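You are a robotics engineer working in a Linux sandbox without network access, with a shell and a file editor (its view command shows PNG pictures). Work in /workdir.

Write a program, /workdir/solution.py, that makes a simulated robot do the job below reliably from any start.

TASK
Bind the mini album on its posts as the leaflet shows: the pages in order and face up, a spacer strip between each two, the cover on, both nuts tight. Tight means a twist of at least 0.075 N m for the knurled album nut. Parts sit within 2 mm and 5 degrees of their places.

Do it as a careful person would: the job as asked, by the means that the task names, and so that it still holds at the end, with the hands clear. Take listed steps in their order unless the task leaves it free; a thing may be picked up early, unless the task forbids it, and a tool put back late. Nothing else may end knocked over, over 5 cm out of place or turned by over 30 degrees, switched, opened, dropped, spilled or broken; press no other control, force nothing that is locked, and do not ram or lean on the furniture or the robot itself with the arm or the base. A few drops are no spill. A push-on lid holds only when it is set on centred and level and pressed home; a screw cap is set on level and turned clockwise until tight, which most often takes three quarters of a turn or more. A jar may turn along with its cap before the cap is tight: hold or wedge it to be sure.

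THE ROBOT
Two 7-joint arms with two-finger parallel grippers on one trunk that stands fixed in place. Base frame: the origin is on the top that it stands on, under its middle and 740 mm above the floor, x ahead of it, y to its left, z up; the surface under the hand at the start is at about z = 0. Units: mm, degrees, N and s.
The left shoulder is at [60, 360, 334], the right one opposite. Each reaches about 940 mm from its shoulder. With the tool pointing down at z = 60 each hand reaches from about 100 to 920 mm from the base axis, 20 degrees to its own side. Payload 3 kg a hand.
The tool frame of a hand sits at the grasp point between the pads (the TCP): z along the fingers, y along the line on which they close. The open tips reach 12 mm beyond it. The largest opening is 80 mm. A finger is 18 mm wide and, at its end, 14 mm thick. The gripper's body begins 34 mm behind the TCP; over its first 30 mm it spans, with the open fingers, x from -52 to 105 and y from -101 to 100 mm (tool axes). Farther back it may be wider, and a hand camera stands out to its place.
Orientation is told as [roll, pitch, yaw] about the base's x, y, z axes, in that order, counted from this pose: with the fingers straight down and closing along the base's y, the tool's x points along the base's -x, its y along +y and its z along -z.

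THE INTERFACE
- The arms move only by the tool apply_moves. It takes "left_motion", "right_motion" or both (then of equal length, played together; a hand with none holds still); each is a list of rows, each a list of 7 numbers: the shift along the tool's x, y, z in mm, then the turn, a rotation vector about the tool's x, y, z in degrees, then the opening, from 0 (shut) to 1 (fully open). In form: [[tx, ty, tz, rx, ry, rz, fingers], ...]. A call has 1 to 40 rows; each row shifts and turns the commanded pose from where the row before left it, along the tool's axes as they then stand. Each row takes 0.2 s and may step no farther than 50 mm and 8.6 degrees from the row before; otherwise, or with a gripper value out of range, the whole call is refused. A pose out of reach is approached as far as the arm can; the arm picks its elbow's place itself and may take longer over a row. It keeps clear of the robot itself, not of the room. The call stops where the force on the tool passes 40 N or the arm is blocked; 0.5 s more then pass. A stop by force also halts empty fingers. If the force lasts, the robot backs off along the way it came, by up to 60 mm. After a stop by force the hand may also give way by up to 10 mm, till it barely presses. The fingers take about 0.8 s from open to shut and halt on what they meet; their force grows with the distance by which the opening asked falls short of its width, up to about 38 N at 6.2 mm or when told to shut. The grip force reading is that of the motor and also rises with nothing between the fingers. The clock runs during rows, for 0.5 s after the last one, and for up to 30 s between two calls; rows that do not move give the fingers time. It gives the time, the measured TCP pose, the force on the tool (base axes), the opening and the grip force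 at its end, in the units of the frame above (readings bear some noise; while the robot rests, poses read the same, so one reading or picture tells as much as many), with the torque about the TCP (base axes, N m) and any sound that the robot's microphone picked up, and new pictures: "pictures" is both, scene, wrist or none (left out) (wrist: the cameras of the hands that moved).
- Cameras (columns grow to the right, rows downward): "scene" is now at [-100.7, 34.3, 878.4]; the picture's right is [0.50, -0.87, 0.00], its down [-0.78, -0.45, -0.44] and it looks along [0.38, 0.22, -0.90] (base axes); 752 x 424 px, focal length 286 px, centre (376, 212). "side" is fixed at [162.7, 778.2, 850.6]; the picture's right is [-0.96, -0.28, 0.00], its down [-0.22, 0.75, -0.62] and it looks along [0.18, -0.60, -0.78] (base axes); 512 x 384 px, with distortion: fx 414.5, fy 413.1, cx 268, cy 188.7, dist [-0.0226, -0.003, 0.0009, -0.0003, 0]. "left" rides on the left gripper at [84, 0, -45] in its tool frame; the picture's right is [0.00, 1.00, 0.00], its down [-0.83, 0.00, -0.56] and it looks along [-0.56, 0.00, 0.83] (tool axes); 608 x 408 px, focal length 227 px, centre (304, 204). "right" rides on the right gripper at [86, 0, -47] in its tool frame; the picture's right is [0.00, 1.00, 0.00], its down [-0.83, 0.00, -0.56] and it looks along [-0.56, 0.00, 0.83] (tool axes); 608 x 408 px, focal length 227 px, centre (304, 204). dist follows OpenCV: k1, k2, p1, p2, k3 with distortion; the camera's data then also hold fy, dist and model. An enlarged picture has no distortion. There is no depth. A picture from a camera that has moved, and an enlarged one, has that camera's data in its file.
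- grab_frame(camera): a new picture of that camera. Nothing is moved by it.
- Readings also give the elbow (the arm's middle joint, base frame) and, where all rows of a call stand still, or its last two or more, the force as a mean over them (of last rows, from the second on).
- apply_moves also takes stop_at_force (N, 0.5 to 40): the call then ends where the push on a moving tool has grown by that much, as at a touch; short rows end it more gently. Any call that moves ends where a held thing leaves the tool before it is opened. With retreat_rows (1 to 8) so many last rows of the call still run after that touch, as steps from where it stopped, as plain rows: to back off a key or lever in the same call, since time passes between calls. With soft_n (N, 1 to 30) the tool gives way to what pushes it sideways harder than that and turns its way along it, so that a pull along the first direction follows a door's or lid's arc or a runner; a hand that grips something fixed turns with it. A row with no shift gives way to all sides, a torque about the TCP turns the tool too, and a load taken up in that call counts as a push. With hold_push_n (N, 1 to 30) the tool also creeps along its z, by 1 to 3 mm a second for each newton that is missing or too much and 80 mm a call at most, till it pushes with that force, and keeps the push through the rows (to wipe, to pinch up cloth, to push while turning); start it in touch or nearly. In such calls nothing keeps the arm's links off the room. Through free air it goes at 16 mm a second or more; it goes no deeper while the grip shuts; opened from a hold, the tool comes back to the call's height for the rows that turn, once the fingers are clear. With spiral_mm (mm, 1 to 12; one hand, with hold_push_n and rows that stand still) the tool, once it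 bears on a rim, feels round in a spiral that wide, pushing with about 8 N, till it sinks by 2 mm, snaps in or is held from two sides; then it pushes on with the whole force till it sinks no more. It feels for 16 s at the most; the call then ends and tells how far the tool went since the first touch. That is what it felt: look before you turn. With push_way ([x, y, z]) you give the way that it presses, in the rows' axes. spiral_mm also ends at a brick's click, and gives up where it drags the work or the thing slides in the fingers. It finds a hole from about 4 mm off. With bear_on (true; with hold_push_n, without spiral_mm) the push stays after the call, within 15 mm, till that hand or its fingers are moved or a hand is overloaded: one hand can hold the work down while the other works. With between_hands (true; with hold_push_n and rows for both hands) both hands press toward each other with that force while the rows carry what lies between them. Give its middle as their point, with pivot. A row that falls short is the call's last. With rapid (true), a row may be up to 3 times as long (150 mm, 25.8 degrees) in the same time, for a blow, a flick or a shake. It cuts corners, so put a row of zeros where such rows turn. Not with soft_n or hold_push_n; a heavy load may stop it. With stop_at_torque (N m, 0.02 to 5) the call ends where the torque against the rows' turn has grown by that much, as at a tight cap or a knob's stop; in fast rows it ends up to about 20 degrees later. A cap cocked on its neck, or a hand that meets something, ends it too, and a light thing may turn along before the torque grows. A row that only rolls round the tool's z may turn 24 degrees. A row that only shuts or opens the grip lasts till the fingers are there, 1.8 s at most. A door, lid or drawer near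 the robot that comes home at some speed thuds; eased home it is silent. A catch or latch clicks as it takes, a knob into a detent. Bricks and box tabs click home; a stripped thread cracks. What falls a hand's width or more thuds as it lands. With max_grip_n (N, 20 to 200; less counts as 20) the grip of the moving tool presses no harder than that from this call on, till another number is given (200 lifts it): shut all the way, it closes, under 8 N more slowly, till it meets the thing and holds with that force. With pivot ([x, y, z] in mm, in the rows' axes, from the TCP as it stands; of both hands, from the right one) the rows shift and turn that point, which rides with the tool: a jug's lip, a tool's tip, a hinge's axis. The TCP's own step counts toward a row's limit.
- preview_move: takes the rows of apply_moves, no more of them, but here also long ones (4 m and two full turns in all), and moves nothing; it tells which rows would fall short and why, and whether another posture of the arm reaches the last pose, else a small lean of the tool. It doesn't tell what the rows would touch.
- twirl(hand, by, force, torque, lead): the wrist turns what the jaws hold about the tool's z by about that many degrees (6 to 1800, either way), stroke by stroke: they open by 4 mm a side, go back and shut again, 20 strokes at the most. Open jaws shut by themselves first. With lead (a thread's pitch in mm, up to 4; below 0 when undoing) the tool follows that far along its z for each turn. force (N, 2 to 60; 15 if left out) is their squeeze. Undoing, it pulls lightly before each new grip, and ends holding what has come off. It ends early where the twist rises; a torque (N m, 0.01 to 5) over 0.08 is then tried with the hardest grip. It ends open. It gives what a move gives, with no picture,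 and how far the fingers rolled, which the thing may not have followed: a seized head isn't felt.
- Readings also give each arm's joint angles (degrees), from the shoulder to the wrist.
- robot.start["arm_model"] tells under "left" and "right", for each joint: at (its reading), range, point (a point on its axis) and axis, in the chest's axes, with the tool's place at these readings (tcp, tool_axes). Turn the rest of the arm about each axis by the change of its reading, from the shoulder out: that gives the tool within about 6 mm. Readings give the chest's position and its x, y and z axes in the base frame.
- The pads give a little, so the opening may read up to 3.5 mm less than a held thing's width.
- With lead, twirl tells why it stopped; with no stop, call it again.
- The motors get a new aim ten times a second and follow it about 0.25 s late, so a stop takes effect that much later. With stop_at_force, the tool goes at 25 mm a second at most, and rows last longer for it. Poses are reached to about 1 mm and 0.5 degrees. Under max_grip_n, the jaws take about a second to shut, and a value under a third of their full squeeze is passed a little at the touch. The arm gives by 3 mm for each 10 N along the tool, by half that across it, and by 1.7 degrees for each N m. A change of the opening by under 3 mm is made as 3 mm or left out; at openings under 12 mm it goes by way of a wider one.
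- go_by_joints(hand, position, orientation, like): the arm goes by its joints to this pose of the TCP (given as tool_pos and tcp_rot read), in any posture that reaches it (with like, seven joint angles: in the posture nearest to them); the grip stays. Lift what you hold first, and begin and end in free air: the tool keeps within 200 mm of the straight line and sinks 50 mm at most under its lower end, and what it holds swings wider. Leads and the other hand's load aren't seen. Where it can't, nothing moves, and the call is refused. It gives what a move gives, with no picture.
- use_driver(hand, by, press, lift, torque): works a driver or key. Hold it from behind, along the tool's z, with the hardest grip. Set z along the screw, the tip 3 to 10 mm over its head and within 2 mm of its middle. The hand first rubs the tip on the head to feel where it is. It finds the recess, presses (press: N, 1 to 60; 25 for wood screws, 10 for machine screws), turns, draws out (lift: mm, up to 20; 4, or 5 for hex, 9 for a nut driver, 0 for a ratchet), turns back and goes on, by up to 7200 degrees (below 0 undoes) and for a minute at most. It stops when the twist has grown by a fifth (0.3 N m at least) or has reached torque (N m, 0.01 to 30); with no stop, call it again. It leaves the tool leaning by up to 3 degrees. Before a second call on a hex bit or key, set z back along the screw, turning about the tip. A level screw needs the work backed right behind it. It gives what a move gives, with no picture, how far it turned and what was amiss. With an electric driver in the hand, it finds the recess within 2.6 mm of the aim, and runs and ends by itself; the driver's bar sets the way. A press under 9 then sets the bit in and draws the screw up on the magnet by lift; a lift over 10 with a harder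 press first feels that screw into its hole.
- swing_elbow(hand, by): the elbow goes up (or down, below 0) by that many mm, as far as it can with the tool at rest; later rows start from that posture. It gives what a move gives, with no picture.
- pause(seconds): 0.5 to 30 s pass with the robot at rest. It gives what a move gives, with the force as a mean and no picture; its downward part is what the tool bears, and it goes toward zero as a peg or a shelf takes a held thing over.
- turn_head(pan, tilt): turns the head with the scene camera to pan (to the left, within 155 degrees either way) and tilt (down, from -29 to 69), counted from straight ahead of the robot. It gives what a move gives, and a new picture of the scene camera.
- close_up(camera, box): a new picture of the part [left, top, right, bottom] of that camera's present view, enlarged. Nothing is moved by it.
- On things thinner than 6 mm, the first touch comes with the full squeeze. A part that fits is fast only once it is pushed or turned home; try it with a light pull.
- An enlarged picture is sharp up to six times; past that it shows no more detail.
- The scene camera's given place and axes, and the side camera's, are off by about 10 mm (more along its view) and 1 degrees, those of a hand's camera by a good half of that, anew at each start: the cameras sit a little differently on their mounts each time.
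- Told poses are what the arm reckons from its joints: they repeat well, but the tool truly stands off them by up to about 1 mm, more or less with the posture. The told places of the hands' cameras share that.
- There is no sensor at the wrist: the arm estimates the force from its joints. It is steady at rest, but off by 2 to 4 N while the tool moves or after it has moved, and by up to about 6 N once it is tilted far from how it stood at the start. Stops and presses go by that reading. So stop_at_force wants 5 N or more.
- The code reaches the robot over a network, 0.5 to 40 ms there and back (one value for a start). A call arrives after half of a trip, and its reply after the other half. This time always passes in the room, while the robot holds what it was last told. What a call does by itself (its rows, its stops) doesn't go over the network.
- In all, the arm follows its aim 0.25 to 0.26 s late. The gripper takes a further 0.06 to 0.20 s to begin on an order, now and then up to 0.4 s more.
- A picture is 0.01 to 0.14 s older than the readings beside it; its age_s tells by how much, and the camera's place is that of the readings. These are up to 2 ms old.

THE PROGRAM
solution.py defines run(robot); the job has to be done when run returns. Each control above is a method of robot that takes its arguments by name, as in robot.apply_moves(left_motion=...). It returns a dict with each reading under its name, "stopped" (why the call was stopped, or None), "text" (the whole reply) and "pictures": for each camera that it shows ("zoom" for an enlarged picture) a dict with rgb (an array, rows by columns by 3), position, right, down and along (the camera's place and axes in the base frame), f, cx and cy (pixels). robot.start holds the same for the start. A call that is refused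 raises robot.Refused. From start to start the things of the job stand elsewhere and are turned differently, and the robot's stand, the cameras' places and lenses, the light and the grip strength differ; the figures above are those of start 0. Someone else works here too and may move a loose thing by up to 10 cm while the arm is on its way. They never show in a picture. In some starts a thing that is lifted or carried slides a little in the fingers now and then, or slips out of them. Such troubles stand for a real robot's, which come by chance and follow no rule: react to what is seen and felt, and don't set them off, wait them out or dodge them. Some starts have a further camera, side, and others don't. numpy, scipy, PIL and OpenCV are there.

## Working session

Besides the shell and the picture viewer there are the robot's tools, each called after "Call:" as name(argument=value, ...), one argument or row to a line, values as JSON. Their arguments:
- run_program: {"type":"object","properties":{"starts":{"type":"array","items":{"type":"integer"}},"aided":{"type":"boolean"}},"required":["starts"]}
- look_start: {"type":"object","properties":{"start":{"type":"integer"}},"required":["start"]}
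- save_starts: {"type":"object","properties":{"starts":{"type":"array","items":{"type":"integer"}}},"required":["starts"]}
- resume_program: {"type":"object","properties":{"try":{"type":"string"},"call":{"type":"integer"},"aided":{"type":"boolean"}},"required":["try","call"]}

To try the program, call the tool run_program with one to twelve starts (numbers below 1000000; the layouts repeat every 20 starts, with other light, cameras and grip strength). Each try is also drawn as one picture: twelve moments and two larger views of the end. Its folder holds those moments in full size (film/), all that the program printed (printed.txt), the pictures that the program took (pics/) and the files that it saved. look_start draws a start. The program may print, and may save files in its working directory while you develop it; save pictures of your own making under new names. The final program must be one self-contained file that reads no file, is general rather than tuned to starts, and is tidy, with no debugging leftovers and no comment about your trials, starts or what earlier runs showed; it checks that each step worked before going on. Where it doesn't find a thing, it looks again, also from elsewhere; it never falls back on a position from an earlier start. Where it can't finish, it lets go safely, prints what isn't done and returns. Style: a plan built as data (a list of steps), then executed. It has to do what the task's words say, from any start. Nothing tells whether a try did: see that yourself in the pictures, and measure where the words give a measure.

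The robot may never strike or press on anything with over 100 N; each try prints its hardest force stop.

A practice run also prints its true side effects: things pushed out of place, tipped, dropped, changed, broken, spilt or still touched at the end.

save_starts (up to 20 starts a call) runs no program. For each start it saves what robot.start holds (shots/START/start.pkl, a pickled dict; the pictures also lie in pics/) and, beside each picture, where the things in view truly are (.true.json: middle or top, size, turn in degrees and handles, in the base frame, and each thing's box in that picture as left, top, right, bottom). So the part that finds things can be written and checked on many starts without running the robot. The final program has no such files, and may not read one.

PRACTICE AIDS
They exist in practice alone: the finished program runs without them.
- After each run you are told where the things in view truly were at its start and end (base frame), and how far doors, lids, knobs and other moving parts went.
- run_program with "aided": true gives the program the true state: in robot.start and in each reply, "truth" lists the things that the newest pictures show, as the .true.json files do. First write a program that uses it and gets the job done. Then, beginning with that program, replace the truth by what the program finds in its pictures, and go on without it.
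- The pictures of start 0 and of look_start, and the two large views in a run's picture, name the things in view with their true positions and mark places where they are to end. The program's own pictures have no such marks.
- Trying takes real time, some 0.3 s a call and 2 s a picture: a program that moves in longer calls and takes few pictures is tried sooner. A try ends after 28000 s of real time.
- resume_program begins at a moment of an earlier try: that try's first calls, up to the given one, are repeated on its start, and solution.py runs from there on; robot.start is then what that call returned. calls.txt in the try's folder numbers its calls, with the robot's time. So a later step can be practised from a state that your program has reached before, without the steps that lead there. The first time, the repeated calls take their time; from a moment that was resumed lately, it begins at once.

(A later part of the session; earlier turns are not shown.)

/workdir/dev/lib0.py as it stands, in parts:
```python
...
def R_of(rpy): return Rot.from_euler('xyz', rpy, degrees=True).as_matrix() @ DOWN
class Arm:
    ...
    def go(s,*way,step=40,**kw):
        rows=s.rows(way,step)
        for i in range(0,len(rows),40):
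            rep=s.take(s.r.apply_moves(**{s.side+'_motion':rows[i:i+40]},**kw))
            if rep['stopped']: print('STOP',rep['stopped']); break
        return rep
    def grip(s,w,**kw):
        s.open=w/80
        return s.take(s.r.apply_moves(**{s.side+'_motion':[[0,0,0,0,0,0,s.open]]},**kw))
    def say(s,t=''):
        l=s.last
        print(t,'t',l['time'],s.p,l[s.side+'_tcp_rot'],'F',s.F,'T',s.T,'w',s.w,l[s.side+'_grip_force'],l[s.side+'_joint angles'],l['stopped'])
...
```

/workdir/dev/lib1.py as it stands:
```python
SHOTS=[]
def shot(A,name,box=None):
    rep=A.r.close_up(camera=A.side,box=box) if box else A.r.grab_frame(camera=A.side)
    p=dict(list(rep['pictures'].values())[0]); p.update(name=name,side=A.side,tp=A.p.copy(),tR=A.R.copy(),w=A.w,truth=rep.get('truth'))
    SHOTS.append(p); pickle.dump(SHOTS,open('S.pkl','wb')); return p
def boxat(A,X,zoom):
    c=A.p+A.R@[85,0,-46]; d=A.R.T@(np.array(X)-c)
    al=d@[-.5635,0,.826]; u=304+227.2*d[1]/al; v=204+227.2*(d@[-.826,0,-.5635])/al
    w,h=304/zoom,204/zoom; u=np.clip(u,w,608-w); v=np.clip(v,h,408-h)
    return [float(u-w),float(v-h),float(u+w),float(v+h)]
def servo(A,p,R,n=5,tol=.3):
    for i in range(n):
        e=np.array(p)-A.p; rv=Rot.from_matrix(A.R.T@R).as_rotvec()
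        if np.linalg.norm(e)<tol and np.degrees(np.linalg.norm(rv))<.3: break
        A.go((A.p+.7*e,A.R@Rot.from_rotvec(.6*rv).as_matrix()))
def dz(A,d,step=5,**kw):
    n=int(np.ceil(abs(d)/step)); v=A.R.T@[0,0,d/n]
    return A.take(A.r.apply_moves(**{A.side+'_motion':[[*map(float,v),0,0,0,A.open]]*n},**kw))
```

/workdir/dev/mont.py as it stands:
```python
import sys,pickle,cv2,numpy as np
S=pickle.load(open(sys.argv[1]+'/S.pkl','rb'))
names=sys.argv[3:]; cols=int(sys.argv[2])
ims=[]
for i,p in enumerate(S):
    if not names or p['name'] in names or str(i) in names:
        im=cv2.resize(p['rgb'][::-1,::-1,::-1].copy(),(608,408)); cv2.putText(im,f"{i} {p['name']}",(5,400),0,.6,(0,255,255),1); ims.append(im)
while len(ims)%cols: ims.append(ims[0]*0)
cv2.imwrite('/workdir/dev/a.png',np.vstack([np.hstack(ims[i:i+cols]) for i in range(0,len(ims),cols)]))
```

View /workdir/dev/a.png

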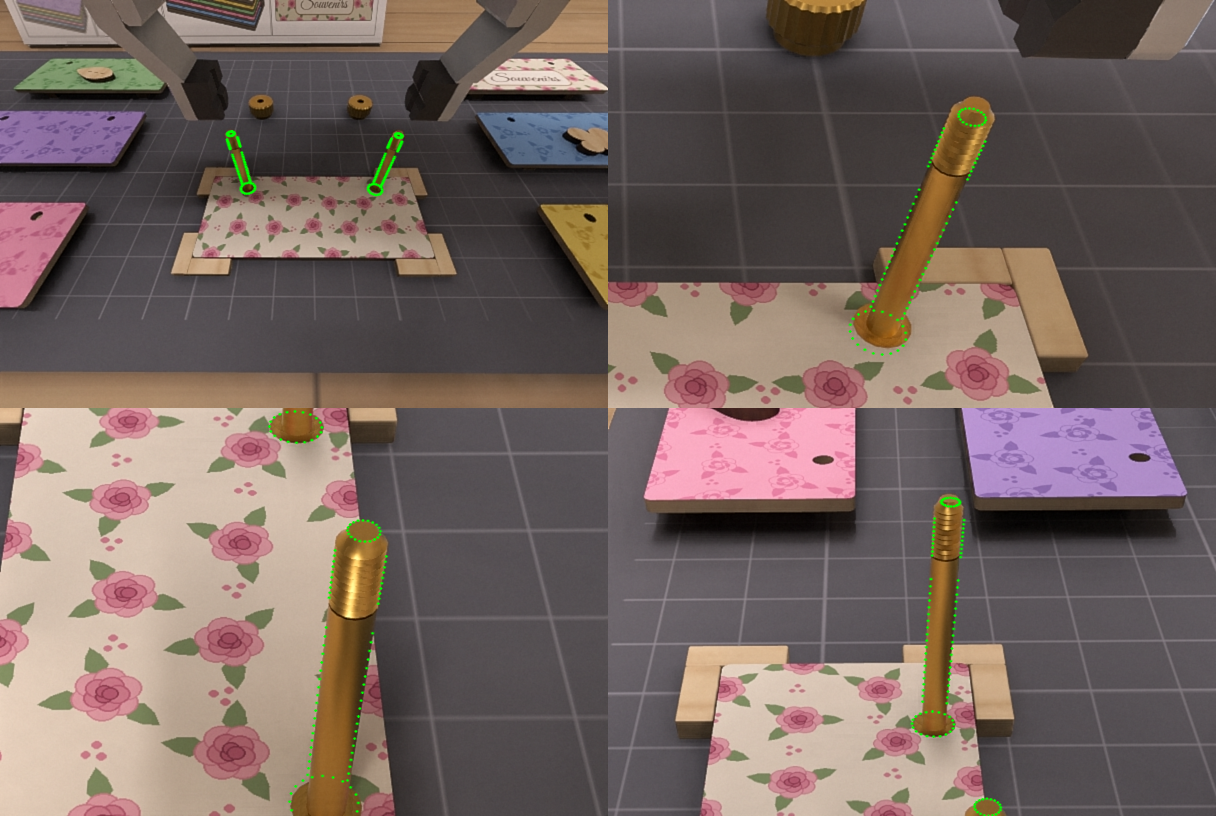

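```bash
cd /workdir; cat dev/lib0.py dev/lib1.py > solution.py; cat > dev/exp2.py <<'E'
def tr(p,key):
    print('   truth',[(t['name'][:8],t['centre'],t['yaw'],t['tilt'],t['foot_top_z']) for t in p['truth'] if key in t['name']])
def run(robot):
    sys.stdout=open('log.txt','w',buffering=1)
    L=Arm(robot,'left'); A=Arm(robot,'right')
    park=([330,620,300],R_of([0,0,45]))
    L.go(([450,192,340],R_of([0,0,0])),([430,450,340],R_of([0,0,20])),park); L.say('parked')
    R9=R_of([0,0,90]); R0=R_of([0,0,0])
    A.go(([400,-200,260],R0))
    for i,(p,yaw) in enumerate([([350,-20,80],0),([350,-20,80],90),([350,-20,80],180),([400,-10,70],90),([280,-10,70],90),([340,-50,170],90)]):
        A.go((p,R_of([0,0,yaw]))); shot(A,f'c{i}'); shot(A,f'cz{i}',boxat(A,[340,-25,17],1.7))
    def pick(A,name,p,R,w):
        A.open=w/80
        A.go(([A.p[0],A.p[1],max(A.p[2],85)],A.R),([p[0],p[1],85],R)); shot(A,name+'_look')
        A.go(([p[0],p[1],40],R)); A.go((p,R),step=10); servo(A,p,R,2,.6); A.say('at '+name)
        A.grip(0,max_grip_n=20); A.say('gripped')
        dz(A,50,step=15); A.say('lifted'); tr(shot(A,name+'_lift'),name[:4])
    def put(name,x,top,th):
        A.go(([x+50,170,72],R9)); shot(A,name+'_side')
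        A.go(([x,170,68],R9)); servo(A,[x,170,64],R9); A.say('hover'); shot(A,name+'_hover'); shot(A,name+'_hoverz',boxat(A,[298.5,130,57],3))
        dz(A,-8,step=2,stop_at_force=8); A.say('in'); shot(A,name+'_in')
        dz(A,top+9-A.p[2]-1,step=4,stop_at_force=8); A.say('down')
        A.grip(A.w+10); A.say('open')
        dz(A,75-A.p[2],step=20); tr(shot(A,name+'_after'),name[:4])
        A.go(([298.5,170,75],R9)); A.grip(0); dz(A,top+th+12+6-A.p[2],step=20); dz(A,-9,step=1.5,stop_at_force=6); A.say('pressed')
        A.open=1; dz(A,75-A.p[2],step=20); A.go(([330,170,75],R9)); p=shot(A,name+'_after2'); tr(p,name[:4]); tr(p,'back')
    def relay(name,p,q,R,w,via=[]):
        L.go(([p[0]+20,600,120],R)); pick(L,name,p,R,w)
        L.go(*[(v,R) for v in via],([400,400,90],R),([400,100,90],R),([q[0],q[1],80],R),([q[0],q[1],40],R)); L.go(([q[0],q[1],q[2]+4],R)); dz(L,-6,step=1.5,stop_at_force=6); L.say('set')
        L.grip(L.w+12); dz(L,70,step=20); tr(shot(L,name+'_relayed'),name[:4])
        L.go(([400,100,150],R),([420,450,250],R),park)
    pick(A,'blue',[340,-20,23],R9,70); put('blue',280,10,3)
    pick(A,'spacer1',[335,-125,23],R0,40); put('spacer1',298.5,13,4)
    A.go(([400,-300,200],R9))
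    relay('pinkL',[255,410,24],[340,30,24],R_of([0,30,90]),70)
    pick(A,'pink',[340,-20,23],R9,70); put('pink',280,17,3)
E
cat dev/exp2.py >> solution.py
```

```text
(no output)
```

Call:
run_program(
  starts=[0],
  aided=true,
)

```text
start 0: the program ran to its end; ended at 132 s after 133 calls; force stops 0; side effects: none; picture: runs/007_start0/film.png
truly, at the start (base frame, mm): blue album page middle [340.0, -20.0, 18.0], turned -90.0 degrees; spacer strip middle [335.0, 465.0, 16.0], turned 0.0 degrees; pink album page middle [255.0, 360.0, 18.0], turned -90.0 degrees; spacer strip middle [335.0, -125.0, 16.0], turned 0.0 degrees; green album page middle [425.0, 360.0, 18.0], turned -90.0 degrees; spacer strip middle [335.0, 515.0, 16.0], turned 0.0 degrees; yellow album page middle [255.0, -20.0, 18.0], turned -90.0 degrees; spacer strip middle [335.0, -175.0, 16.0], turned 0.0 degrees; purple album page middle [340.0, 360.0, 16.0], turned -90.0 degrees; rose-print album cover middle [425.0, -20.0, 16.0], turned -90.0 degrees; knurled album nut middle [380.0, 210.0, 12.0], turned -90.0 degrees; knurled album nut middle [380.0, 130.0, 12.0], turned -90.0 degrees; mini album leaflet middle [613.0, 295.0, 133.0], turned -89.0 degrees; grey craft board middle [350.0, 170.0, 7.0], turned -90.0 degrees; keepsake lid middle [590.0, -450.0, 19.0], turned -90.0 degrees; album back with posts middle [280.0, 170.0, 30.0], turned -90.0 degrees
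truly, at the end (base frame, mm): blue album page middle [334.0, 174.0, 12.0], turned -90.0 degrees; spacer strip middle [335.0, 465.0, 16.0], turned 0.0 degrees; pink album page middle [280.0, 170.0, 18.0], turned -90.0 degrees; spacer strip middle [298.0, 171.0, 13.0], turned 90.0 degrees; green album page middle [425.0, 360.0, 18.0], turned -90.0 degrees; spacer strip middle [335.0, 515.0, 16.0], turned 0.0 degrees; yellow album page middle [255.0, -20.0, 18.0], turned -90.0 degrees; spacer strip middle [335.0, -175.0, 16.0], turned 0.0 degrees; purple album page middle [340.0, 360.0, 16.0], turned -90.0 degrees; rose-print album cover middle [425.0, -20.0, 16.0], turned -90.0 degrees; knurled album nut middle [380.0, 210.0, 12.0], turned -90.0 degrees; knurled album nut middle [380.0, 130.0, 12.0], turned -90.0 degrees; grey craft board middle [350.0, 170.0, 7.0], turned -90.0 degrees; album back with posts middle [279.0, 171.0, 30.0], turned -90.0 degrees; mini album leaflet middle [613.0, 295.0, 133.0], turned -89.0 degrees; napkin middle [549.0, 785.0, 25.0], its own corners [[579.0, 877.0, 2.0], [527.0, 819.0, 10.0], [568.0, 668.0, 0.0], [619.0, 694.0, 48.0]], 18% lying open
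```

```bash
cd /workdir; D=$(ls -d runs/* | tail -1); cat $D/log.txt | tr -s ' ' | sed -e 's/\[[^]]*\] None$//; s/\[[^]]*\] stopped in/STOP/; s/the commanded pose now.*//'; python3 dev/mont.py $D 3 blue_look blue_lift blue_side blue_hover blue_hoverz blue_in spacer1_hover spacer1_after2 pinkL_lift
```

```text
parked t 3.9 [330.1 620.2 300.1] [0.1, 0.2, 45.0] F [-0.8 -1.6 1.2] T [ 0.22 -0.12 0.16] w 80.0 0.1 
at blue t 24.2 [340.4 -19.7 22.9] [-0.1, 0.2, 89.6] F [-1.1 0.1 0.1] T [-0.02 -0.07 0.08] w 70.0 0.1 
gripped t 25.7 [340.3 -19.7 22.7] [0.0, 0.2, 89.7] F [-1.1 0.1 0.1] T [-0.01 -0.07 0.08] w 53.6 18.1 
lifted t 27.0 [339.5 -20.1 73.4] [-0.1, 0.1, 89.7] F [-0.6 0.2 -2.1] T [0.08 0.01 0.01] w 53.6 18.4 
 truth [('blue alb', [339.0, -20.0, 68.0], -90.0, 0, [64.0, 72.0])]
STOP stopped in row 5 (right hand): the held thing left the tool; the commanded pose is now the measured one
hover t 33.2 [279.3 169.3 63.3] [0.0, -0.2, 89.6] F [-2.6 -1.4 -1.5] T [ 0.15 -0.17 -0.03] w 0.0 29.9 
in t 34.5 [279.6 169.8 56. ] [0.0, -0.2, 89.6] F [-0.8 -0.9 0.3] T [ 0.06 -0.01 0.19] w 0.0 29.5 
down t 37.2 [279.1 169.4 23.2] [0.0, -0.2, 89.6] F [-0.3 -1.8 2.7] T [ 0.31 -0.07 0.06] w 0.0 29.4 STOP row 10 (right hand): the force on the tool changed by as much as was asked; 
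open t 38.1 [280. 169.7 23.3] [0.0, -0.1, 89.6] F [-1.4 -0.9 1. ] T [ 0.07 -0.24 0.08] w 10.0 0.0 
 truth [('blue alb', [329.0, 174.0, 13.0], -90.0, 6, [6.0, 19.0])]
pressed t 43.6 [297.8 170.4 30. ] [-0.2, 0.3, 90.1] F [1. 0.2 1. ] T [-0.05 0.17 0.13] w 0.0 22.5 STOP row 4 (right hand): the force on the tool changed by as much as was asked; 
 truth [('blue alb', [331.0, 174.0, 12.0], -90.0, 6, [6.0, 19.0])]
 truth [('album ba', [280.0, 170.0, 30.0], -90.0, 0, [6.0, 53.0])]
at spacer1 t 51.9 [ 334.4 -124.4 22.8] [0.1, -0.1, 0.2] F [-1.4 -0.9 1. ] T [ 0.1 -0.12 0.18] w 40.0 0.1 
gripped t 53.8 [ 334.6 -124.1 22.9] [-0.1, 0.2, -0.3] F [ 0.4 -1.2 1.9] T [0.24 0.02 0.11] w 16.4 18.2 
lifted t 55.1 [ 334.6 -124.6 72.4] [-0.1, 0.3, -0.3] F [ 0.3 -0.1 -0.2] T [ 0.01 -0.02 0.1 ] w 16.4 17.8 
 truth [('spacer s', [335.0, 465.0, 16.0], 0.0, 0, [14.0, 18.0]), ('spacer s', [335.0, -125.0, 66.0], 0.0, 0, [63.0, 69.0]), ('spacer s', [335.0, 515.0, 16.0], 0.0, 0, [14.0, 18.0]), ('spacer s', [335.0, -175.0, 16.0], 0.0, 0, [14.0, 18.0])]
hover t 62.5 [298.9 170. 64.3] [0.1, 0.0, 90.0] F [ 0.1 -1.3 0.2] T [ 0.21 -0.05 0.13] w 16.0 19.0 
in t 63.9 [298.7 169.9 56.4] [0.1, 0.0, 90.0] F [-0.7 0. 1.9] T [ 0.08 -0.04 0.06] w 16.0 18.8 
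down t 66.2 [297.8 169.9 30. ] [-0.3, -0.1, 90.0] F [-1. -1.6 2.1] T [ 0.1 -0.12 0.05] w 16.0 19.0 STOP row 9 (right hand): the force on the tool changed by as much as was asked; 
open t 67.1 [297.7 169.9 30. ] [-0.3, -0.1, 90.0] F [-1.2 -1.2 1.3] T [ 0.11 -0.07 0. ] w 26.0 0.0 
 truth [('spacer s', [335.0, 465.0, 16.0], 0.0, 0, [14.0, 18.0]), ('spacer s', [298.0, 171.0, 15.0], 90.0, 12, [11.0, 19.0]), ('spacer s', [335.0, 515.0, 16.0], 0.0, 0, [14.0, 18.0]), ('spacer s', [335.0, -175.0, 16.0], 0.0, 0, [14.0, 18.0])]
pressed t 73.4 [298.3 170.8 30.3] [0.1, 0.1, 90.0] F [-0.1 0.8 1.7] T [-0.05 -0.09 0.06] w 0.4 0.1 STOP row 6 (right hand): the force on the tool changed by as much as was asked; 
 truth [('spacer s', [335.0, 465.0, 16.0], 0.0, 0, [14.0, 18.0]), ('spacer s', [298.0, 171.0, 15.0], 90.0, 12, [11.0, 19.0]), ('spacer s', [335.0, 515.0, 16.0], 0.0, 0, [14.0, 18.0]), ('spacer s', [335.0, -175.0, 16.0], 0.0, 0, [14.0, 18.0])]
 truth [('album ba', [279.0, 171.0, 30.0], -90.0, 0, [6.0, 53.0])]
at pinkL t 88.0 [255.4 410. 24.3] [-0.1, 30.0, 90.0] F [ 2.1 0.2 -1.1] T [-0.15 0.17 -0.06] w 70.0 0.1 
gripped t 89.5 [255.3 410. 24.2] [-0.1, 30.0, 90.0] F [ 2.2 0.4 -0.9] T [-0.16 0.17 -0.08] w 53.6 18.0 
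lifted t 90.8 [254.9 410.5 73.7] [0.0, 29.8, 90.0] F [ 2.7 0.5 -1.5] T [-0.17 0.27 -0.13] w 53.2 18.6 
 truth [('pink alb', [255.0, 360.0, 67.0], -90.0, 0, [63.0, 71.0])]
set t 97.6 [339.8 30. 23.9] [-0.1, 30.0, 90.0] F [1.4 0.2 0.6] T [-0.07 0.08 -0.12] w 53.2 18.8 STOP row 4 (left hand): the force on the tool changed by as much as was asked; 
 truth [('pink alb', [340.0, -20.0, 18.0], -90.0, 0, [14.0, 21.0])]
at pink t 110.3 [340.1 -20.1 23.1] [0.0, -0.3, 89.9] F [-1.1 -2.5 -0.3] T [ 0.23 -0.05 0.02] w 70.0 0.0 
gripped t 111.9 [340.1 -20.1 23. ] [-0.2, 0.1, 90.2] F [-1. -0.2 -0.3] T [ 0.04 -0.18 0.02] w 53.2 18.0 
lifted t 113.2 [339.8 -20.1 72.8] [-0.2, 0.1, 90.1] F [-0.4 -0.6 -2.3] T [ 0.12 -0.02 -0.01] w 53.2 17.4 
 truth [('pink alb', [339.0, -20.0, 68.0], -90.0, 0, [64.0, 71.0])]
hover t 119.3 [279.5 170.6 63.8] [0.2, -0.1, 90.0] F [-0.1 -2. -0.1] T [ 0.16 -0.11 0.06] w 53.2 17.8 
in t 120.7 [280.3 170.1 55.8] [0.2, -0.1, 90.1] F [-1.3 -0.5 0.2] T [ 0.09 -0.17 0.05] w 53.2 17.5 
down t 121.8 [280.7 170.1 53.1] [0.2, -0.1, 90.0] F [-0.8 -1.9 2.5] T [ 0.23 -0.07 0.19] w 53.2 18.0 STOP row 3 (right hand): the force on the tool changed by as much as was asked; 
open t 122.7 [280.7 170.1 53. ] [0.2, -0.1, 90.0] F [-0.8 -1.5 1.9] T [ 0.23 -0.05 0.19] w 63.2 0.1 
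 truth [('pink alb', [280.0, 170.0, 41.0], -90.0, 18, [29.0, 53.0])]
pressed t 130.3 [297.9 170.4 32.5] [0.1, -0.2, 89.7] F [-0.9 -1.2 2.8] T [ 0.24 -0.16 0.17] w 0.0 28.9 STOP row 6 (right hand): the force on the tool changed by as much as was asked; 
 truth [('pink alb', [280.0, 170.0, 18.0], -90.0, 7, [11.0, 24.0])]
 truth [('album ba', [279.0, 171.0, 30.0], -90.0, 0, [6.0, 53.0])]
```

View /workdir/dev/a.png

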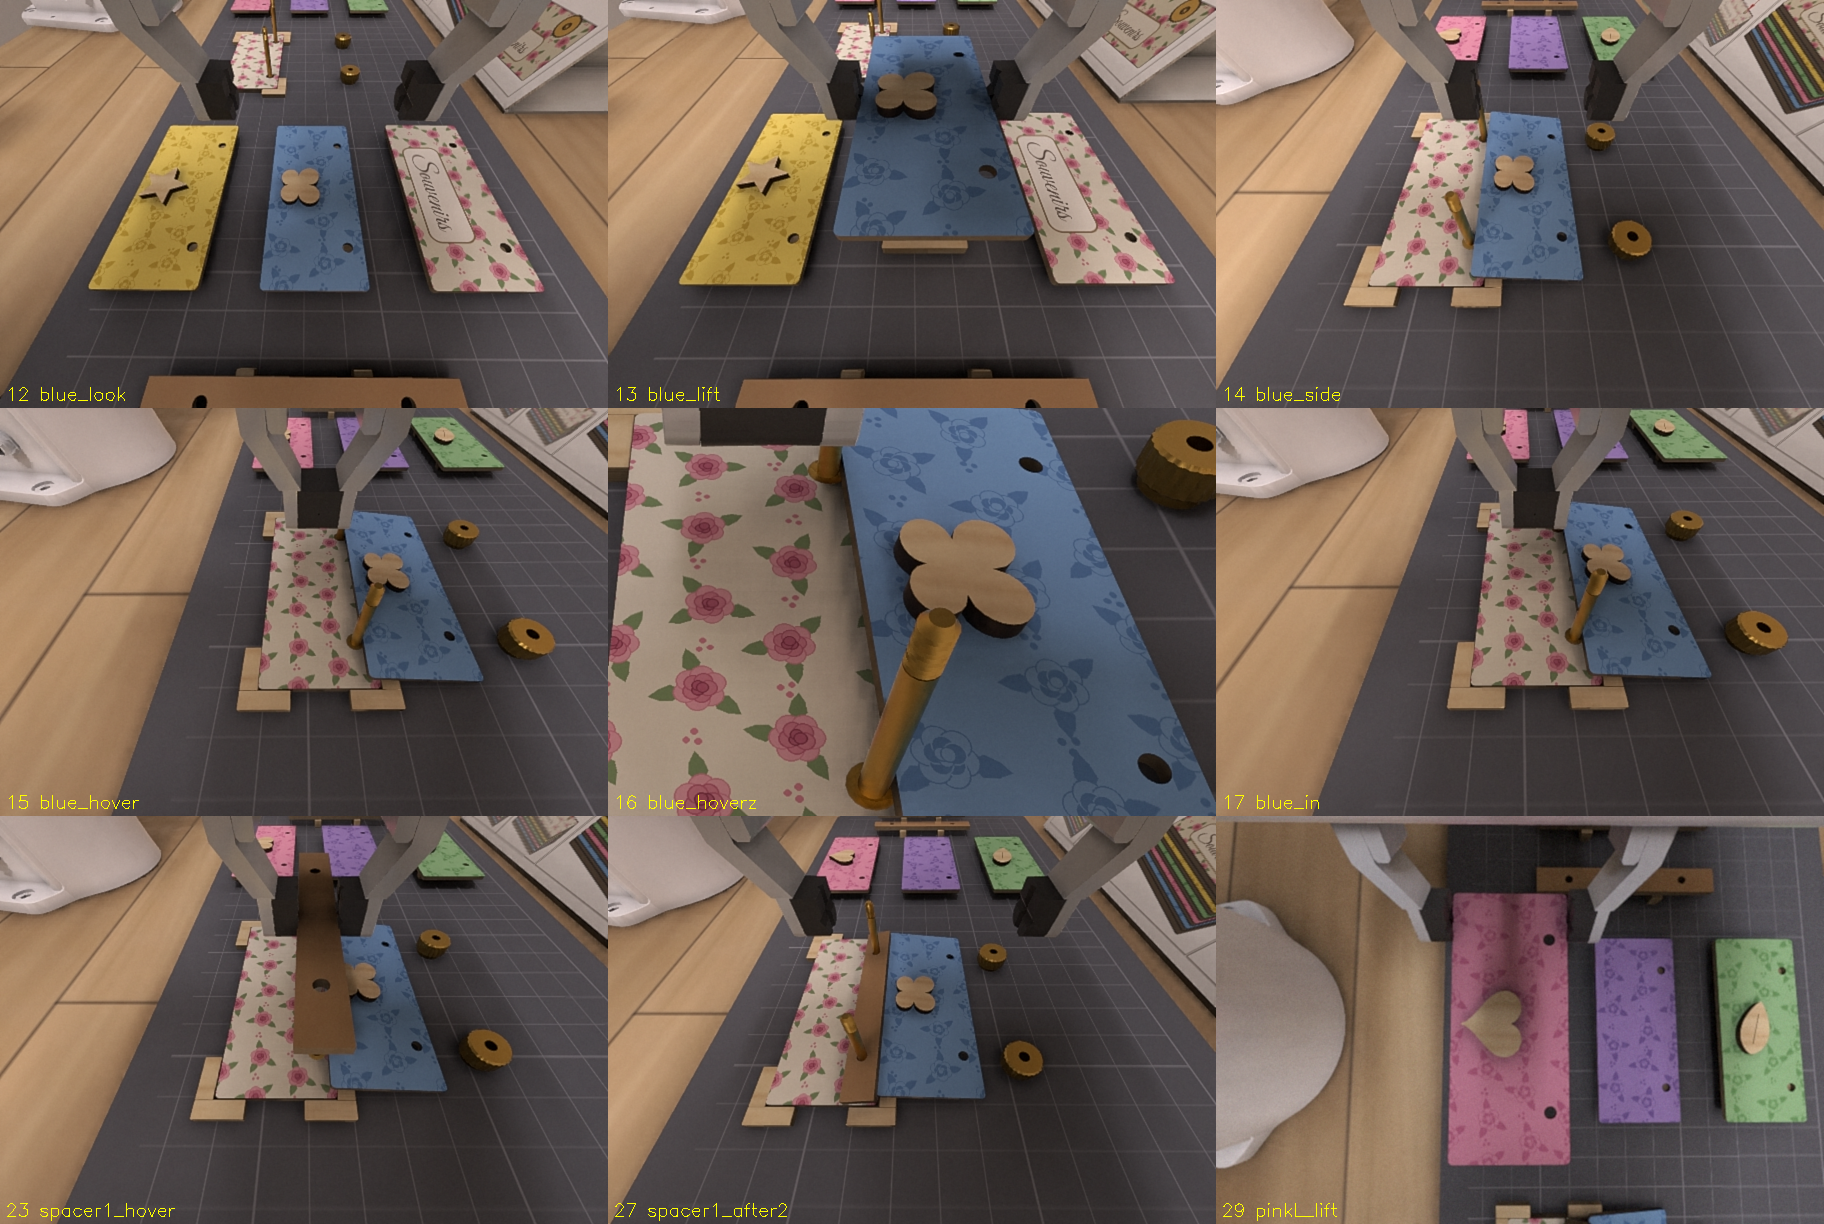

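```bash
cd /workdir; cat dev/lib0.py dev/lib1.py > solution.py; cat > dev/exp3.py <<'E'
def near(p,key,at):
    c=[t for t in p['truth'] if key in t['name']]
    if not c: return None
    t=min(c,key=lambda t:np.linalg.norm(np.array(t['centre'])-at)); return np.round(np.array(t['centre'])-at,1).tolist(),t['yaw'],t['tilt'],{k:v for k,v in t.items() if k not in('name','centre','yaw','tilt','size','box')}
def run(robot):
    sys.stdout=open('log.txt','w',buffering=1)
    L=Arm(robot,'left'); A=Arm(robot,'right')
    park=([330,620,300],R_of([0,0,45]))
    R9=R_of([0,0,90]); R0=R_of([0,0,0])
    L.go(([L.p[0]-20,L.p[1],350],R0),([450,L.p[1],340],R0),([430,450,340],R_of([0,0,20])),park)
    A.go(([A.p[0]-20,A.p[1],340],R0),([400,-200,260],R0))
    for i,(p,yaw) in enumerate([([350,-20,80],0),([350,-20,80],180),([400,-10,70],90),([280,-10,70],90),([340,-50,170],90)]):
        A.go((p,R_of([0,0,yaw-.01 if yaw else 1]))); shot(A,f'c{i}')
    for name,p,R,w in [('blue',[340,-20,23],R9,70),('spacer',[335,-125,23],R0,40),('cover',[425,-20,23],R9,70),('yellow',[255,-20,23],R9,70)]:
        A.open=w/80
        A.go(([A.p[0],A.p[1],max(A.p[2],85)],A.R),([p[0],p[1],85],R)); print(name,'look',near(shot(A,name+'_look'),name,np.array(p)))
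        A.go(([p[0],p[1],40],R)); A.go((p,R),step=10); servo(A,p,R,2,.6)
        A.grip(0); print('  grip',A.w,A.last['right_grip_force'])
        dz(A,50,step=15); print('  lift',A.w,A.last['stopped'],near(shot(A,name+'_lift'),name,A.p))
        A.go(([440,170,72],R9)); print('  carry',A.w,near(shot(A,name+'_carry'),name,A.p))
        if A.last['stopped']: print(A.last['text'][-300:]); continue
        A.go(([p[0],p[1],72],R))
        if A.last['stopped']: shot(A,name+'_lost'); continue
        A.go(([p[0],p[1],32],R)); dz(A,-10,step=2,stop_at_force=6); A.grip(w); dz(A,50,step=20)
E
cat dev/exp3.py >> solution.py
```

```text
(no output)
```

Call:
run_program(
  starts=[0,1,2,3,4,5],
  aided=true,
)

```text
start 0: the program ran to its end; ended at 81 s after 71 calls; force stops 0; side effects: none; picture: runs/008_start0/film.png
truly, at the start (base frame, mm): blue album page middle [340.0, -20.0, 18.0], turned -90.0 degrees; spacer strip middle [335.0, 465.0, 16.0], turned 0.0 degrees; pink album page middle [255.0, 360.0, 18.0], turned -90.0 degrees; spacer strip middle [335.0, -125.0, 16.0], turned 0.0 degrees; green album page middle [425.0, 360.0, 18.0], turned -90.0 degrees; spacer strip middle [335.0, 515.0, 16.0], turned 0.0 degrees; yellow album page middle [255.0, -20.0, 18.0], turned -90.0 degrees; spacer strip middle [335.0, -175.0, 16.0], turned 0.0 degrees; purple album page middle [340.0, 360.0, 16.0], turned -90.0 degrees; rose-print album cover middle [425.0, -20.0, 16.0], turned -90.0 degrees; knurled album nut middle [380.0, 210.0, 12.0], turned -90.0 degrees; knurled album nut middle [380.0, 130.0, 12.0], turned -90.0 degrees; mini album leaflet middle [613.0, 295.0, 133.0], turned -89.0 degrees; grey craft board middle [350.0, 170.0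, 7.0], turned -90.0 degrees; keepsake lid middle [590.0, -450.0, 19.0], turned -90.0 degrees; album back with posts middle [280.0, 170.0, 30.0], turned -90.0 degrees
truly, at the end (base frame, mm): blue album page middle [347.0, -18.0, 18.0], turned -90.0 degrees; spacer strip middle [335.0, 465.0, 16.0], turned 0.0 degrees; pink album page middle [255.0, 360.0, 18.0], turned -90.0 degrees; spacer strip middle [335.0, -125.0, 16.0], turned 0.0 degrees; green album page middle [425.0, 360.0, 18.0], turned -90.0 degrees; spacer strip middle [335.0, 515.0, 16.0], turned 0.0 degrees; yellow album page middle [432.0, 158.0, 10.0], turned -90.0 degrees; spacer strip middle [335.0, -175.0, 16.0], turned 0.0 degrees; purple album page middle [340.0, 360.0, 16.0], turned -90.0 degrees; rose-print album cover middle [424.0, -20.0, 16.0], turned -90.0 degrees; knurled album nut middle [380.0, 210.0, 12.0], turned -90.0 degrees; knurled album nut middle [380.0, 130.0, 12.0], turned -90.0 degrees; grey craft board middle [350.0, 170.0, 7.0], turned -90.0 degrees; album back with posts middle [280.0, 170.0, 30.0], turned -90.0 degrees; mini album leaflet middle [613.0, 295.0, 133.0], turned -89.0 degrees; napkin middle [549.0, 785.0, 25.0], its own corners [[579.0, 877.0, 2.0], [527.0, 819.0, 10.0], [568.0, 668.0, 0.0], [619.0, 694.0, 48.0]], 18% lying open

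start 1: the program ran to its end; ended at 87 s after 75 calls; force stops 0; side effects: none; picture: runs/008_start1/film.png
truly, at the start (base frame, mm): blue album page middle [340.0, -20.0, 18.0], turned -90.0 degrees; spacer strip middle [335.0, 465.0, 16.0], turned 0.0 degrees; pink album page middle [255.0, 360.0, 18.0], turned -90.0 degrees; spacer strip middle [335.0, -125.0, 16.0], turned 0.0 degrees; green album page middle [425.0, 360.0, 18.0], turned -90.0 degrees; spacer strip middle [335.0, 515.0, 16.0], turned 0.0 degrees; yellow album page middle [255.0, -20.0, 18.0], turned -90.0 degrees; spacer strip middle [335.0, -175.0, 16.0], turned 0.0 degrees; purple album page middle [340.0, 360.0, 16.0], turned -90.0 degrees; rose-print album cover middle [425.0, -20.0, 16.0], turned -90.0 degrees; knurled album nut middle [380.0, 210.0, 12.0], turned -90.0 degrees; knurled album nut middle [365.0, 141.0, 12.0], turned 16.0 degrees; mini album leaflet middle [608.0, 152.0, 133.0], turned -90.0 degrees; keepsake lid middle [590.0, -450.0, 19.0], turned -90.0 degrees; grey craft board middle [350.0, 170.0, 7.0], turned -90.0 degrees; keepsake box middle [345.0, -450.0, 24.0], turned -90.0 degrees
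truly, at the end (base frame, mm): blue album page middle [339.0, -20.0, 18.0], turned -90.0 degrees; spacer strip middle [335.0, 465.0, 16.0], turned 0.0 degrees; pink album page middle [255.0, 360.0, 18.0], turned -90.0 degrees; spacer strip middle [335.0, -124.0, 16.0], turned 0.0 degrees; green album page middle [425.0, 360.0, 18.0], turned -90.0 degrees; spacer strip middle [335.0, 515.0, 16.0], turned 0.0 degrees; yellow album page middle [254.0, -21.0, 18.0], turned -90.0 degrees; spacer strip middle [335.0, -175.0, 16.0], turned 0.0 degrees; purple album page middle [340.0, 360.0, 16.0], turned -90.0 degrees; rose-print album cover middle [424.0, -20.0, 16.0], turned -89.0 degrees; knurled album nut middle [380.0, 210.0, 12.0], turned -90.0 degrees; knurled album nut middle [365.0, 141.0, 12.0], turned 16.0 degrees; album back with posts middle [280.0, 170.0, 30.0], turned -90.0 degrees; grey craft board middle [350.0, 170.0, 7.0], turned -90.0 degrees; mini album leaflet middle [608.0, 152.0, 133.0], turned -90.0 degrees; napkin middle [549.0, 785.0, 25.0], its own corners [[580.0, 877.0, 2.0], [527.0, 819.0, 10.0], [568.0, 668.0, 0.0], [619.0, 694.0, 48.0]], 18% lying open

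start 2: the program ran to its end; ended at 87 s after 75 calls; force stops 0; side effects: none; picture: runs/008_start2/film.png
truly, at the start (base frame, mm): blue album page middle [340.0, -20.0, 18.0], turned -90.0 degrees; spacer strip middle [335.0, 465.0, 16.0], turned 0.0 degrees; pink album page middle [255.0, 360.0, 18.0], turned -90.0 degrees; spacer strip middle [335.0, -125.0, 16.0], turned 0.0 degrees; green album page middle [425.0, 360.0, 18.0], turned -90.0 degrees; spacer strip middle [335.0, 515.0, 16.0], turned 0.0 degrees; yellow album page middle [255.0, -20.0, 18.0], turned -90.0 degrees; spacer strip middle [335.0, -175.0, 16.0], turned 0.0 degrees; purple album page middle [340.0, 360.0, 16.0], turned -90.0 degrees; rose-print album cover middle [425.0, -20.0, 16.0], turned -90.0 degrees; knurled album nut middle [396.0, 220.0, 12.0], turned 76.0 degrees; knurled album nut middle [380.0, 130.0, 12.0], turned -90.0 degrees; mini album leaflet middle [619.0, 200.0, 133.0], turned -91.0 degrees; grey craft board middle [350.0, 170.0, 7.0], turned -90.0 degrees; keepsake lid middle [590.0, -450.0, 19.0], turned -90.0 degrees; album back with posts middle [280.0, 170.0, 30.0], turned -90.0 degrees
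truly, at the end (base frame, mm): blue album page middle [339.0, -19.0, 18.0], turned -90.0 degrees; spacer strip middle [335.0, 465.0, 16.0], turned 0.0 degrees; pink album page middle [255.0, 360.0, 18.0], turned -90.0 degrees; spacer strip middle [335.0, -125.0, 16.0], turned 0.0 degrees; green album page middle [425.0, 360.0, 18.0], turned -90.0 degrees; spacer strip middle [335.0, 515.0, 16.0], turned 0.0 degrees; yellow album page middle [254.0, -20.0, 18.0], turned -90.0 degrees; spacer strip middle [335.0, -175.0, 16.0], turned 0.0 degrees; purple album page middle [340.0, 360.0, 16.0], turned -90.0 degrees; rose-print album cover middle [424.0, -19.0, 16.0], turned -90.0 degrees; knurled album nut middle [396.0, 220.0, 12.0], turned 76.0 degrees; knurled album nut middle [380.0, 130.0, 12.0], turned -90.0 degrees; album back with posts middle [280.0, 170.0, 30.0], turned -90.0 degrees; grey craft board middle [350.0, 170.0, 7.0], turned -90.0 degrees; napkin middle [549.0, 785.0, 25.0], its own corners [[580.0, 877.0, 2.0], [527.0, 819.0, 10.0], [568.0, 668.0, 0.0], [619.0, 694.0, 48.0]], 18% lying open; mini album leaflet middle [619.0, 200.0, 133.0], turned -91.0 degrees

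start 3: the program ran to its end; ended at 85 s after 73 calls; force stops 0; side effects: none; picture: runs/008_start3/film.png
truly, at the start (base frame, mm): blue album page middle [340.0, -20.0, 18.0], turned -90.0 degrees; spacer strip middle [335.0, 465.0, 16.0], turned 0.0 degrees; pink album page middle [255.0, 360.0, 18.0], turned -90.0 degrees; spacer strip middle [335.0, -125.0, 16.0], turned 0.0 degrees; green album page middle [425.0, 360.0, 18.0], turned -90.0 degrees; spacer strip middle [335.0, 515.0, 16.0], turned 0.0 degrees; yellow album page middle [255.0, -20.0, 18.0], turned -90.0 degrees; spacer strip middle [335.0, -175.0, 16.0], turned 0.0 degrees; purple album page middle [340.0, 360.0, 16.0], turned -90.0 degrees; rose-print album cover middle [425.0, -20.0, 16.0], turned -90.0 degrees; knurled album nut middle [369.0, 220.0, 12.0], turned -79.0 degrees; knurled album nut middle [380.0, 130.0, 12.0], turned -90.0 degrees; mini album leaflet middle [609.0, 228.0, 133.0], turned -90.0 degrees; grey craft board middle [350.0, 170.0, 7.0], turned -90.0 degrees; keepsake lid middle [590.0, -450.0, 19.0], turned -90.0 degrees; album back with posts middle [280.0, 170.0, 30.0], turned -90.0 degrees
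truly, at the end (base frame, mm): blue album page middle [340.0, -19.0, 18.0], turned -90.0 degrees; spacer strip middle [335.0, 465.0, 16.0], turned 0.0 degrees; pink album page middle [255.0, 360.0, 18.0], turned -90.0 degrees; spacer strip middle [335.0, -124.0, 16.0], turned 0.0 degrees; green album page middle [425.0, 360.0, 18.0], turned -90.0 degrees; spacer strip middle [335.0, 515.0, 16.0], turned 0.0 degrees; yellow album page middle [256.0, -20.0, 18.0], turned -89.0 degrees; spacer strip middle [335.0, -175.0, 16.0], turned 0.0 degrees; purple album page middle [340.0, 360.0, 16.0], turned -90.0 degrees; rose-print album cover middle [425.0, -19.0, 16.0], turned -90.0 degrees; knurled album nut middle [369.0, 220.0, 12.0], turned -79.0 degrees; knurled album nut middle [380.0, 130.0, 12.0], turned -90.0 degrees; album back with posts middle [280.0, 170.0, 30.0], turned -90.0 degrees; grey craft board middle [350.0, 170.0, 7.0], turned -90.0 degrees; napkin middle [549.0, 785.0, 25.0], its own corners [[580.0, 877.0, 2.0], [527.0, 819.0, 10.0], [568.0, 668.0, 0.0], [619.0, 694.0, 48.0]], 18% lying open; mini album leaflet middle [609.0, 228.0, 133.0], turned -90.0 degrees

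start 4: the program crashed; ended at 0 s after 1 calls; force stops 0; side effects: none; picture: runs/008_start4/film.png
truly, at the start (base frame, mm): blue album page middle [340.0, -20.0, 18.0], turned -90.0 degrees; spacer strip middle [335.0, 465.0, 16.0], turned 0.0 degrees; pink album page middle [255.0, 360.0, 18.0], turned -90.0 degrees; spacer strip middle [335.0, -125.0, 16.0], turned 0.0 degrees; green album page middle [425.0, 360.0, 18.0], turned -90.0 degrees; spacer strip middle [335.0, 515.0, 16.0], turned 0.0 degrees; yellow album page middle [255.0, -20.0, 18.0], turned -90.0 degrees; spacer strip middle [335.0, -175.0, 16.0], turned 0.0 degrees; purple album page middle [340.0, 360.0, 16.0], turned -90.0 degrees; rose-print album cover middle [425.0, -20.0, 16.0], turned -90.0 degrees; knurled album nut middle [380.0, 210.0, 12.0], turned -90.0 degrees; knurled album nut middle [380.0, 130.0, 12.0], turned -90.0 degrees; mini album leaflet middle [609.0, 150.0, 133.0], turned -90.0 degrees; keepsake lid middle [590.0, -450.0, 19.0], turned -90.0 degrees; grey craft board middle [350.0, 170.0, 7.0], turned -90.0 degrees
truly, at the end (base frame, mm): blue album page middle [340.0, -20.0, 18.0], turned -90.0 degrees; spacer strip middle [335.0, 465.0, 16.0], turned 0.0 degrees; pink album page middle [255.0, 360.0, 18.0], turned -90.0 degrees; spacer strip middle [335.0, -125.0, 16.0], turned 0.0 degrees; green album page middle [425.0, 360.0, 18.0], turned -90.0 degrees; spacer strip middle [335.0, 515.0, 16.0], turned 0.0 degrees; yellow album page middle [255.0, -20.0, 18.0], turned -90.0 degrees; spacer strip middle [335.0, -175.0, 16.0], turned 0.0 degrees; purple album page middle [340.0, 360.0, 16.0], turned -90.0 degrees; rose-print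 album cover middle [425.0, -20.0, 16.0], turned -90.0 degrees; knurled album nut middle [380.0, 210.0, 12.0], turned -90.0 degrees; knurled album nut middle [380.0, 130.0, 12.0], turned -90.0 degrees; mini album leaflet middle [609.0, 150.0, 133.0], turned -90.0 degrees; keepsake lid middle [590.0, -450.0, 19.0], turned -90.0 degrees; grey craft board middle [350.0, 170.0, 7.0], turned -90.0 degrees
Traceback (most recent call last):
  File "solution.py", line 66, in run
    L.go(([L.p[0]-20,L.p[1],350],R0),([450,L.p[1],340],R0),([430,450,340],R_of([0,0,20])),park)
    ~~~~^^^^^^^^^^^^^^^^^^^^^^^^^^^^^^^^^^^^^^^^^^^^^^^^^^^^^^^^^^^^^^^^^^^^^^^^^^^^^^^^^^^^^^^
  File "solution.py", line 23, in go
    rep=s.take(s.r.apply_moves(**{s.side+'_motion':rows[i:i+40]},**kw))
               ~~~~~~~~~~~~~~~^^^^^^^^^^^^^^^^^^^^^^^^^^^^^^^^^^^^^^^^
Refused: 1.00125 is not a number from 0 to 1

start 5: the program ran to its end; ended at 86 s after 70 calls; force stops 0; side effects: none; picture: runs/008_start5/film.png
truly, at the start (base frame, mm): blue album page middle [340.0, -20.0, 18.0], turned -90.0 degrees; spacer strip middle [335.0, 465.0, 16.0], turned 0.0 degrees; pink album page middle [255.0, 360.0, 18.0], turned -90.0 degrees; spacer strip middle [335.0, -125.0, 16.0], turned 0.0 degrees; green album page middle [425.0, 360.0, 18.0], turned -90.0 degrees; spacer strip middle [335.0, 515.0, 16.0], turned 0.0 degrees; yellow album page middle [255.0, -20.0, 18.0], turned -90.0 degrees; spacer strip middle [335.0, -175.0, 16.0], turned 0.0 degrees; purple album page middle [340.0, 360.0, 16.0], turned -90.0 degrees; rose-print album cover middle [425.0, -20.0, 16.0], turned -90.0 degrees; knurled album nut middle [380.0, 210.0, 12.0], turned -90.0 degrees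; knurled album nut middle [377.0, 111.0, 12.0], turned 14.0 degrees; mini album leaflet middle [618.0, 133.0, 133.0], turned -91.0 degrees; grey craft board middle [350.0, 170.0, 7.0], turned -90.0 degrees; keepsake lid middle [590.0, -450.0, 19.0], turned -90.0 degrees; album back with posts middle [280.0, 170.0, 30.0], turned -90.0 degrees
truly, at the end (base frame, mm): blue album page middle [340.0, -20.0, 18.0], turned -90.0 degrees; spacer strip middle [335.0, 465.0, 16.0], turned 0.0 degrees; pink album page middle [255.0, 360.0, 18.0], turned -90.0 degrees; spacer strip middle [335.0, -125.0, 16.0], turned 0.0 degrees; green album page middle [425.0, 360.0, 18.0], turned -90.0 degrees; spacer strip middle [335.0, 515.0, 16.0], turned 0.0 degrees; yellow album page middle [255.0, -21.0, 18.0], turned -90.0 degrees; spacer strip middle [335.0, -175.0, 16.0], turned 0.0 degrees; purple album page middle [340.0, 360.0, 16.0], turned -90.0 degrees; rose-print album cover middle [425.0, -20.0, 16.0], turned -90.0 degrees; knurled album nut middle [380.0, 210.0, 12.0], turned -90.0 degrees; knurled album nut middle [377.0, 111.0, 12.0], turned 14.0 degrees; album back with posts middle [280.0, 170.0, 30.0], turned -90.0 degrees; grey craft board middle [350.0, 170.0, 7.0], turned -90.0 degrees; mini album leaflet middle [618.0, 133.0, 133.0], turned -91.0 degrees; napkin middle [549.0, 785.0, 25.0], its own corners [[580.0, 877.0, 2.0], [527.0, 819.0, 10.0], [568.0, 668.0, 0.0], [619.0, 694.0, 48.0]], 18% lying open
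```

```bash
cd /workdir; for d in runs/008*; do echo == $d; cat $d/log.txt | sed -e "s/'foot_top_z': //; s/the commanded pose.*//" | grep -v 'right_\|chest'; done
```

```text
== runs/008_start0
blue look ([0.0, 0.0, -5.0], -90.0, 0, {[14.0, 21.0]})
  grip 53.2 37.6
  lift 53.2 None ([-0.7, 0.7, -4.3], -90.0, 0, {[64.0, 71.0]})
  carry 53.2 ([-0.1, 0.5, -4.8], -90.0, 0, {[65.0, 72.0]})
spacer look ([0.0, 0.0, -7.0], 0.0, 0, {[14.0, 18.0]})
  grip 16.0 37.9
  lift 16.0 None ([0.1, -0.6, -6.8], 0.0, 0, {[64.0, 68.0]})
  carry 16.0 ([-0.5, 1.4, -5.9], 90.0, 1, {[63.0, 67.0]})
cover look ([0.0, 0.0, -7.0], -90.0, 0, {[14.0, 18.0]})
  grip 53.2 37.8
  lift 53.2 None ([-1.0, -0.2, -7.3], -90.0, 0, {[63.0, 67.0]})
  carry 53.2 ([-0.7, -0.4, -6.8], -90.0, 1, {[62.0, 67.0]})
yellow look ([0.0, 0.0, -5.0], -90.0, 0, {[14.0, 21.0]})
  grip 52.8 38.3
  lift 52.8 None ([-0.9, -0.3, -4.8], -90.0, 0, {[64.0, 72.0]})
STOP stopped in row 7 (right hand): the held thing left the tool; 
  carry 0.0 ([-7.7, -10.8, -62.5], -90.0, 0, {[6.0, 13.0]})
t joints allow a turn about the tool's z of: [180.0, -210.0]
head pan, tilt: [30.1, 64.0]
stopped in row 7 (right hand): the held thing left the tool; 
== runs/008_start1
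blue look ([0.0, 0.0, -5.0], -90.0, 0, {[14.0, 21.0]})
  grip 52.8 37.1
  lift 52.8 None ([-0.7, -0.1, -6.2], -90.0, 0, {[63.0, 71.0]})
  carry 52.8 ([-1.4, -0.8, -5.5], -90.0, 0, {[63.0, 70.0]})
spacer look ([0.0, 0.0, -7.0], 0.0, 0, {[14.0, 18.0]})
  grip 16.0 36.9
  lift 16.0 None ([0.2, 0.4, -7.2], 0.0, 0, {[64.0, 68.0]})
  carry 16.0 ([-0.9, 0.8, -6.6], 90.0, 0, {[63.0, 68.0]})
cover look ([0.0, 0.0, -7.0], -90.0, 0, {[14.0, 18.0]})
  grip 53.2 37.2
  lift 53.2 None ([-1.0, -0.3, -7.6], -90.0, 0, {[63.0, 67.0]})
  carry 53.2 ([-0.2, -0.7, -7.4], -90.0, 0, {[62.0, 67.0]})
yellow look ([0.0, 0.0, -5.0], -90.0, 0, {[14.0, 21.0]})
  grip 52.8 36.8
  lift 52.8 None ([-0.9, -0.9, -5.5], -90.0, 0, {[64.0, 71.0]})
  carry 52.8 ([-1.0, -0.3, -6.1], -90.0, 0, {[63.0, 70.0]})
== runs/008_start2
blue look ([0.0, 0.0, -5.0], -90.0, 0, {[14.0, 21.0]})
  grip 52.8 38.2
  lift 52.8 None ([-0.1, -0.2, -6.4], -90.0, 0, {[63.0, 71.0]})
  carry 52.8 ([-0.9, -0.3, -6.9], -90.0, 0, {[61.0, 69.0]})
spacer look ([0.0, 0.0, -7.0], 0.0, 0, {[14.0, 18.0]})
  grip 16.1 37.4
  lift 16.1 None ([0.5, 0.5, -7.0], 0.0, 0, {[64.0, 68.0]})
  carry 16.1 ([-1.0, 0.4, -7.3], 90.0, 0, {[63.0, 68.0]})
cover look ([0.0, 0.0, -7.0], -90.0, 0, {[14.0, 18.0]})
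  grip 53.1 38.2
  lift 53.1 None ([-0.6, -0.4, -7.0], -90.0, 0, {[64.0, 68.0]})
  carry 53.1 ([-1.1, -0.6, -6.7], -90.0, 0, {[63.0, 68.0]})
yellow look ([0.0, 0.0, -5.0], -90.0, 0, {[14.0, 21.0]})
  grip 53.1 37.7
  lift 53.1 None ([-0.4, 0.6, -5.8], -90.0, 0, {[64.0, 71.0]})
  carry 53.1 ([-0.6, 0.9, -5.5], -90.0, 1, {[62.0, 70.0]})
== runs/008_start3
blue look ([0.0, 0.0, -5.0], -90.0, 0, {[14.0, 21.0]})
  grip 52.8 44.5
  lift 52.8 None ([-0.2, 0.1, -5.5], -90.0, 1, {[63.0, 71.0]})
  carry 52.8 ([-1.2, 0.2, -6.0], -90.0, 2, {[62.0, 71.0]})
spacer look ([0.0, 0.0, -7.0], 0.0, 0, {[14.0, 18.0]})
  grip 15.9 44.9
  lift 15.9 None ([0.2, 0.4, -7.0], 0.0, 0, {[64.0, 68.0]})
  carry 15.9 ([-0.4, 0.2, -7.6], 91.0, 0, {[63.0, 67.0]})
cover look ([0.0, 0.0, -7.0], -90.0, 0, {[14.0, 18.0]})
  grip 53.1 45.2
  lift 53.1 None ([-0.9, 0.8, -7.9], -90.0, 0, {[64.0, 68.0]})
  carry 53.1 ([-0.4, 0.0, -7.3], -90.0, 0, {[62.0, 66.0]})
yellow look ([0.0, 0.0, -5.0], -90.0, 0, {[14.0, 21.0]})
  grip 52.8 44.9
  lift 52.8 None ([-0.1, -0.5, -5.5], -90.0, 0, {[63.0, 71.0]})
  carry 52.8 ([-1.1, -0.3, -5.6], -90.0, 0, {[63.0, 71.0]})
== runs/008_start4
== runs/008_start5
blue look ([0.0, 0.0, -5.0], -90.0, 0, {[14.0, 21.0]})
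  grip 53.1 21.1
  lift 53.1 None ([0.4, -0.7, -6.2], -90.0, 0, {[64.0, 71.0]})
  carry 53.1 ([-0.5, -0.8, -5.6], -90.0, 0, {[63.0, 71.0]})
spacer look ([0.0, 0.0, -7.0], 0.0, 0, {[14.0, 18.0]})
  grip 16.2 20.9
  lift 16.2 None ([0.3, -0.1, -6.7], 0.0, 0, {[63.0, 68.0]})
  carry 16.2 ([0.4, 0.1, -6.5], 90.0, 0, {[63.0, 68.0]})
cover look ([0.0, 0.0, -7.0], -90.0, 0, {[14.0, 18.0]})
  grip 53.5 20.9
  lift 53.5 None ([-0.3, -0.2, -6.7], -90.0, 0, {[64.0, 68.0]})
  carry 53.5 ([-0.4, -0.5, -7.5], -91.0, 0, {[65.0, 70.0]})
yellow look ([0.0, 0.0, -5.0], -90.0, 0, {[14.0, 21.0]})
  grip 53.5 20.9
  lift 53.5 None ([0.4, 0.1, -4.5], -90.0, 0, {[64.0, 71.0]})
  carry 53.5 ([0.4, 0.3, -4.5], -90.0, 0, {[64.0, 72.0]})
```

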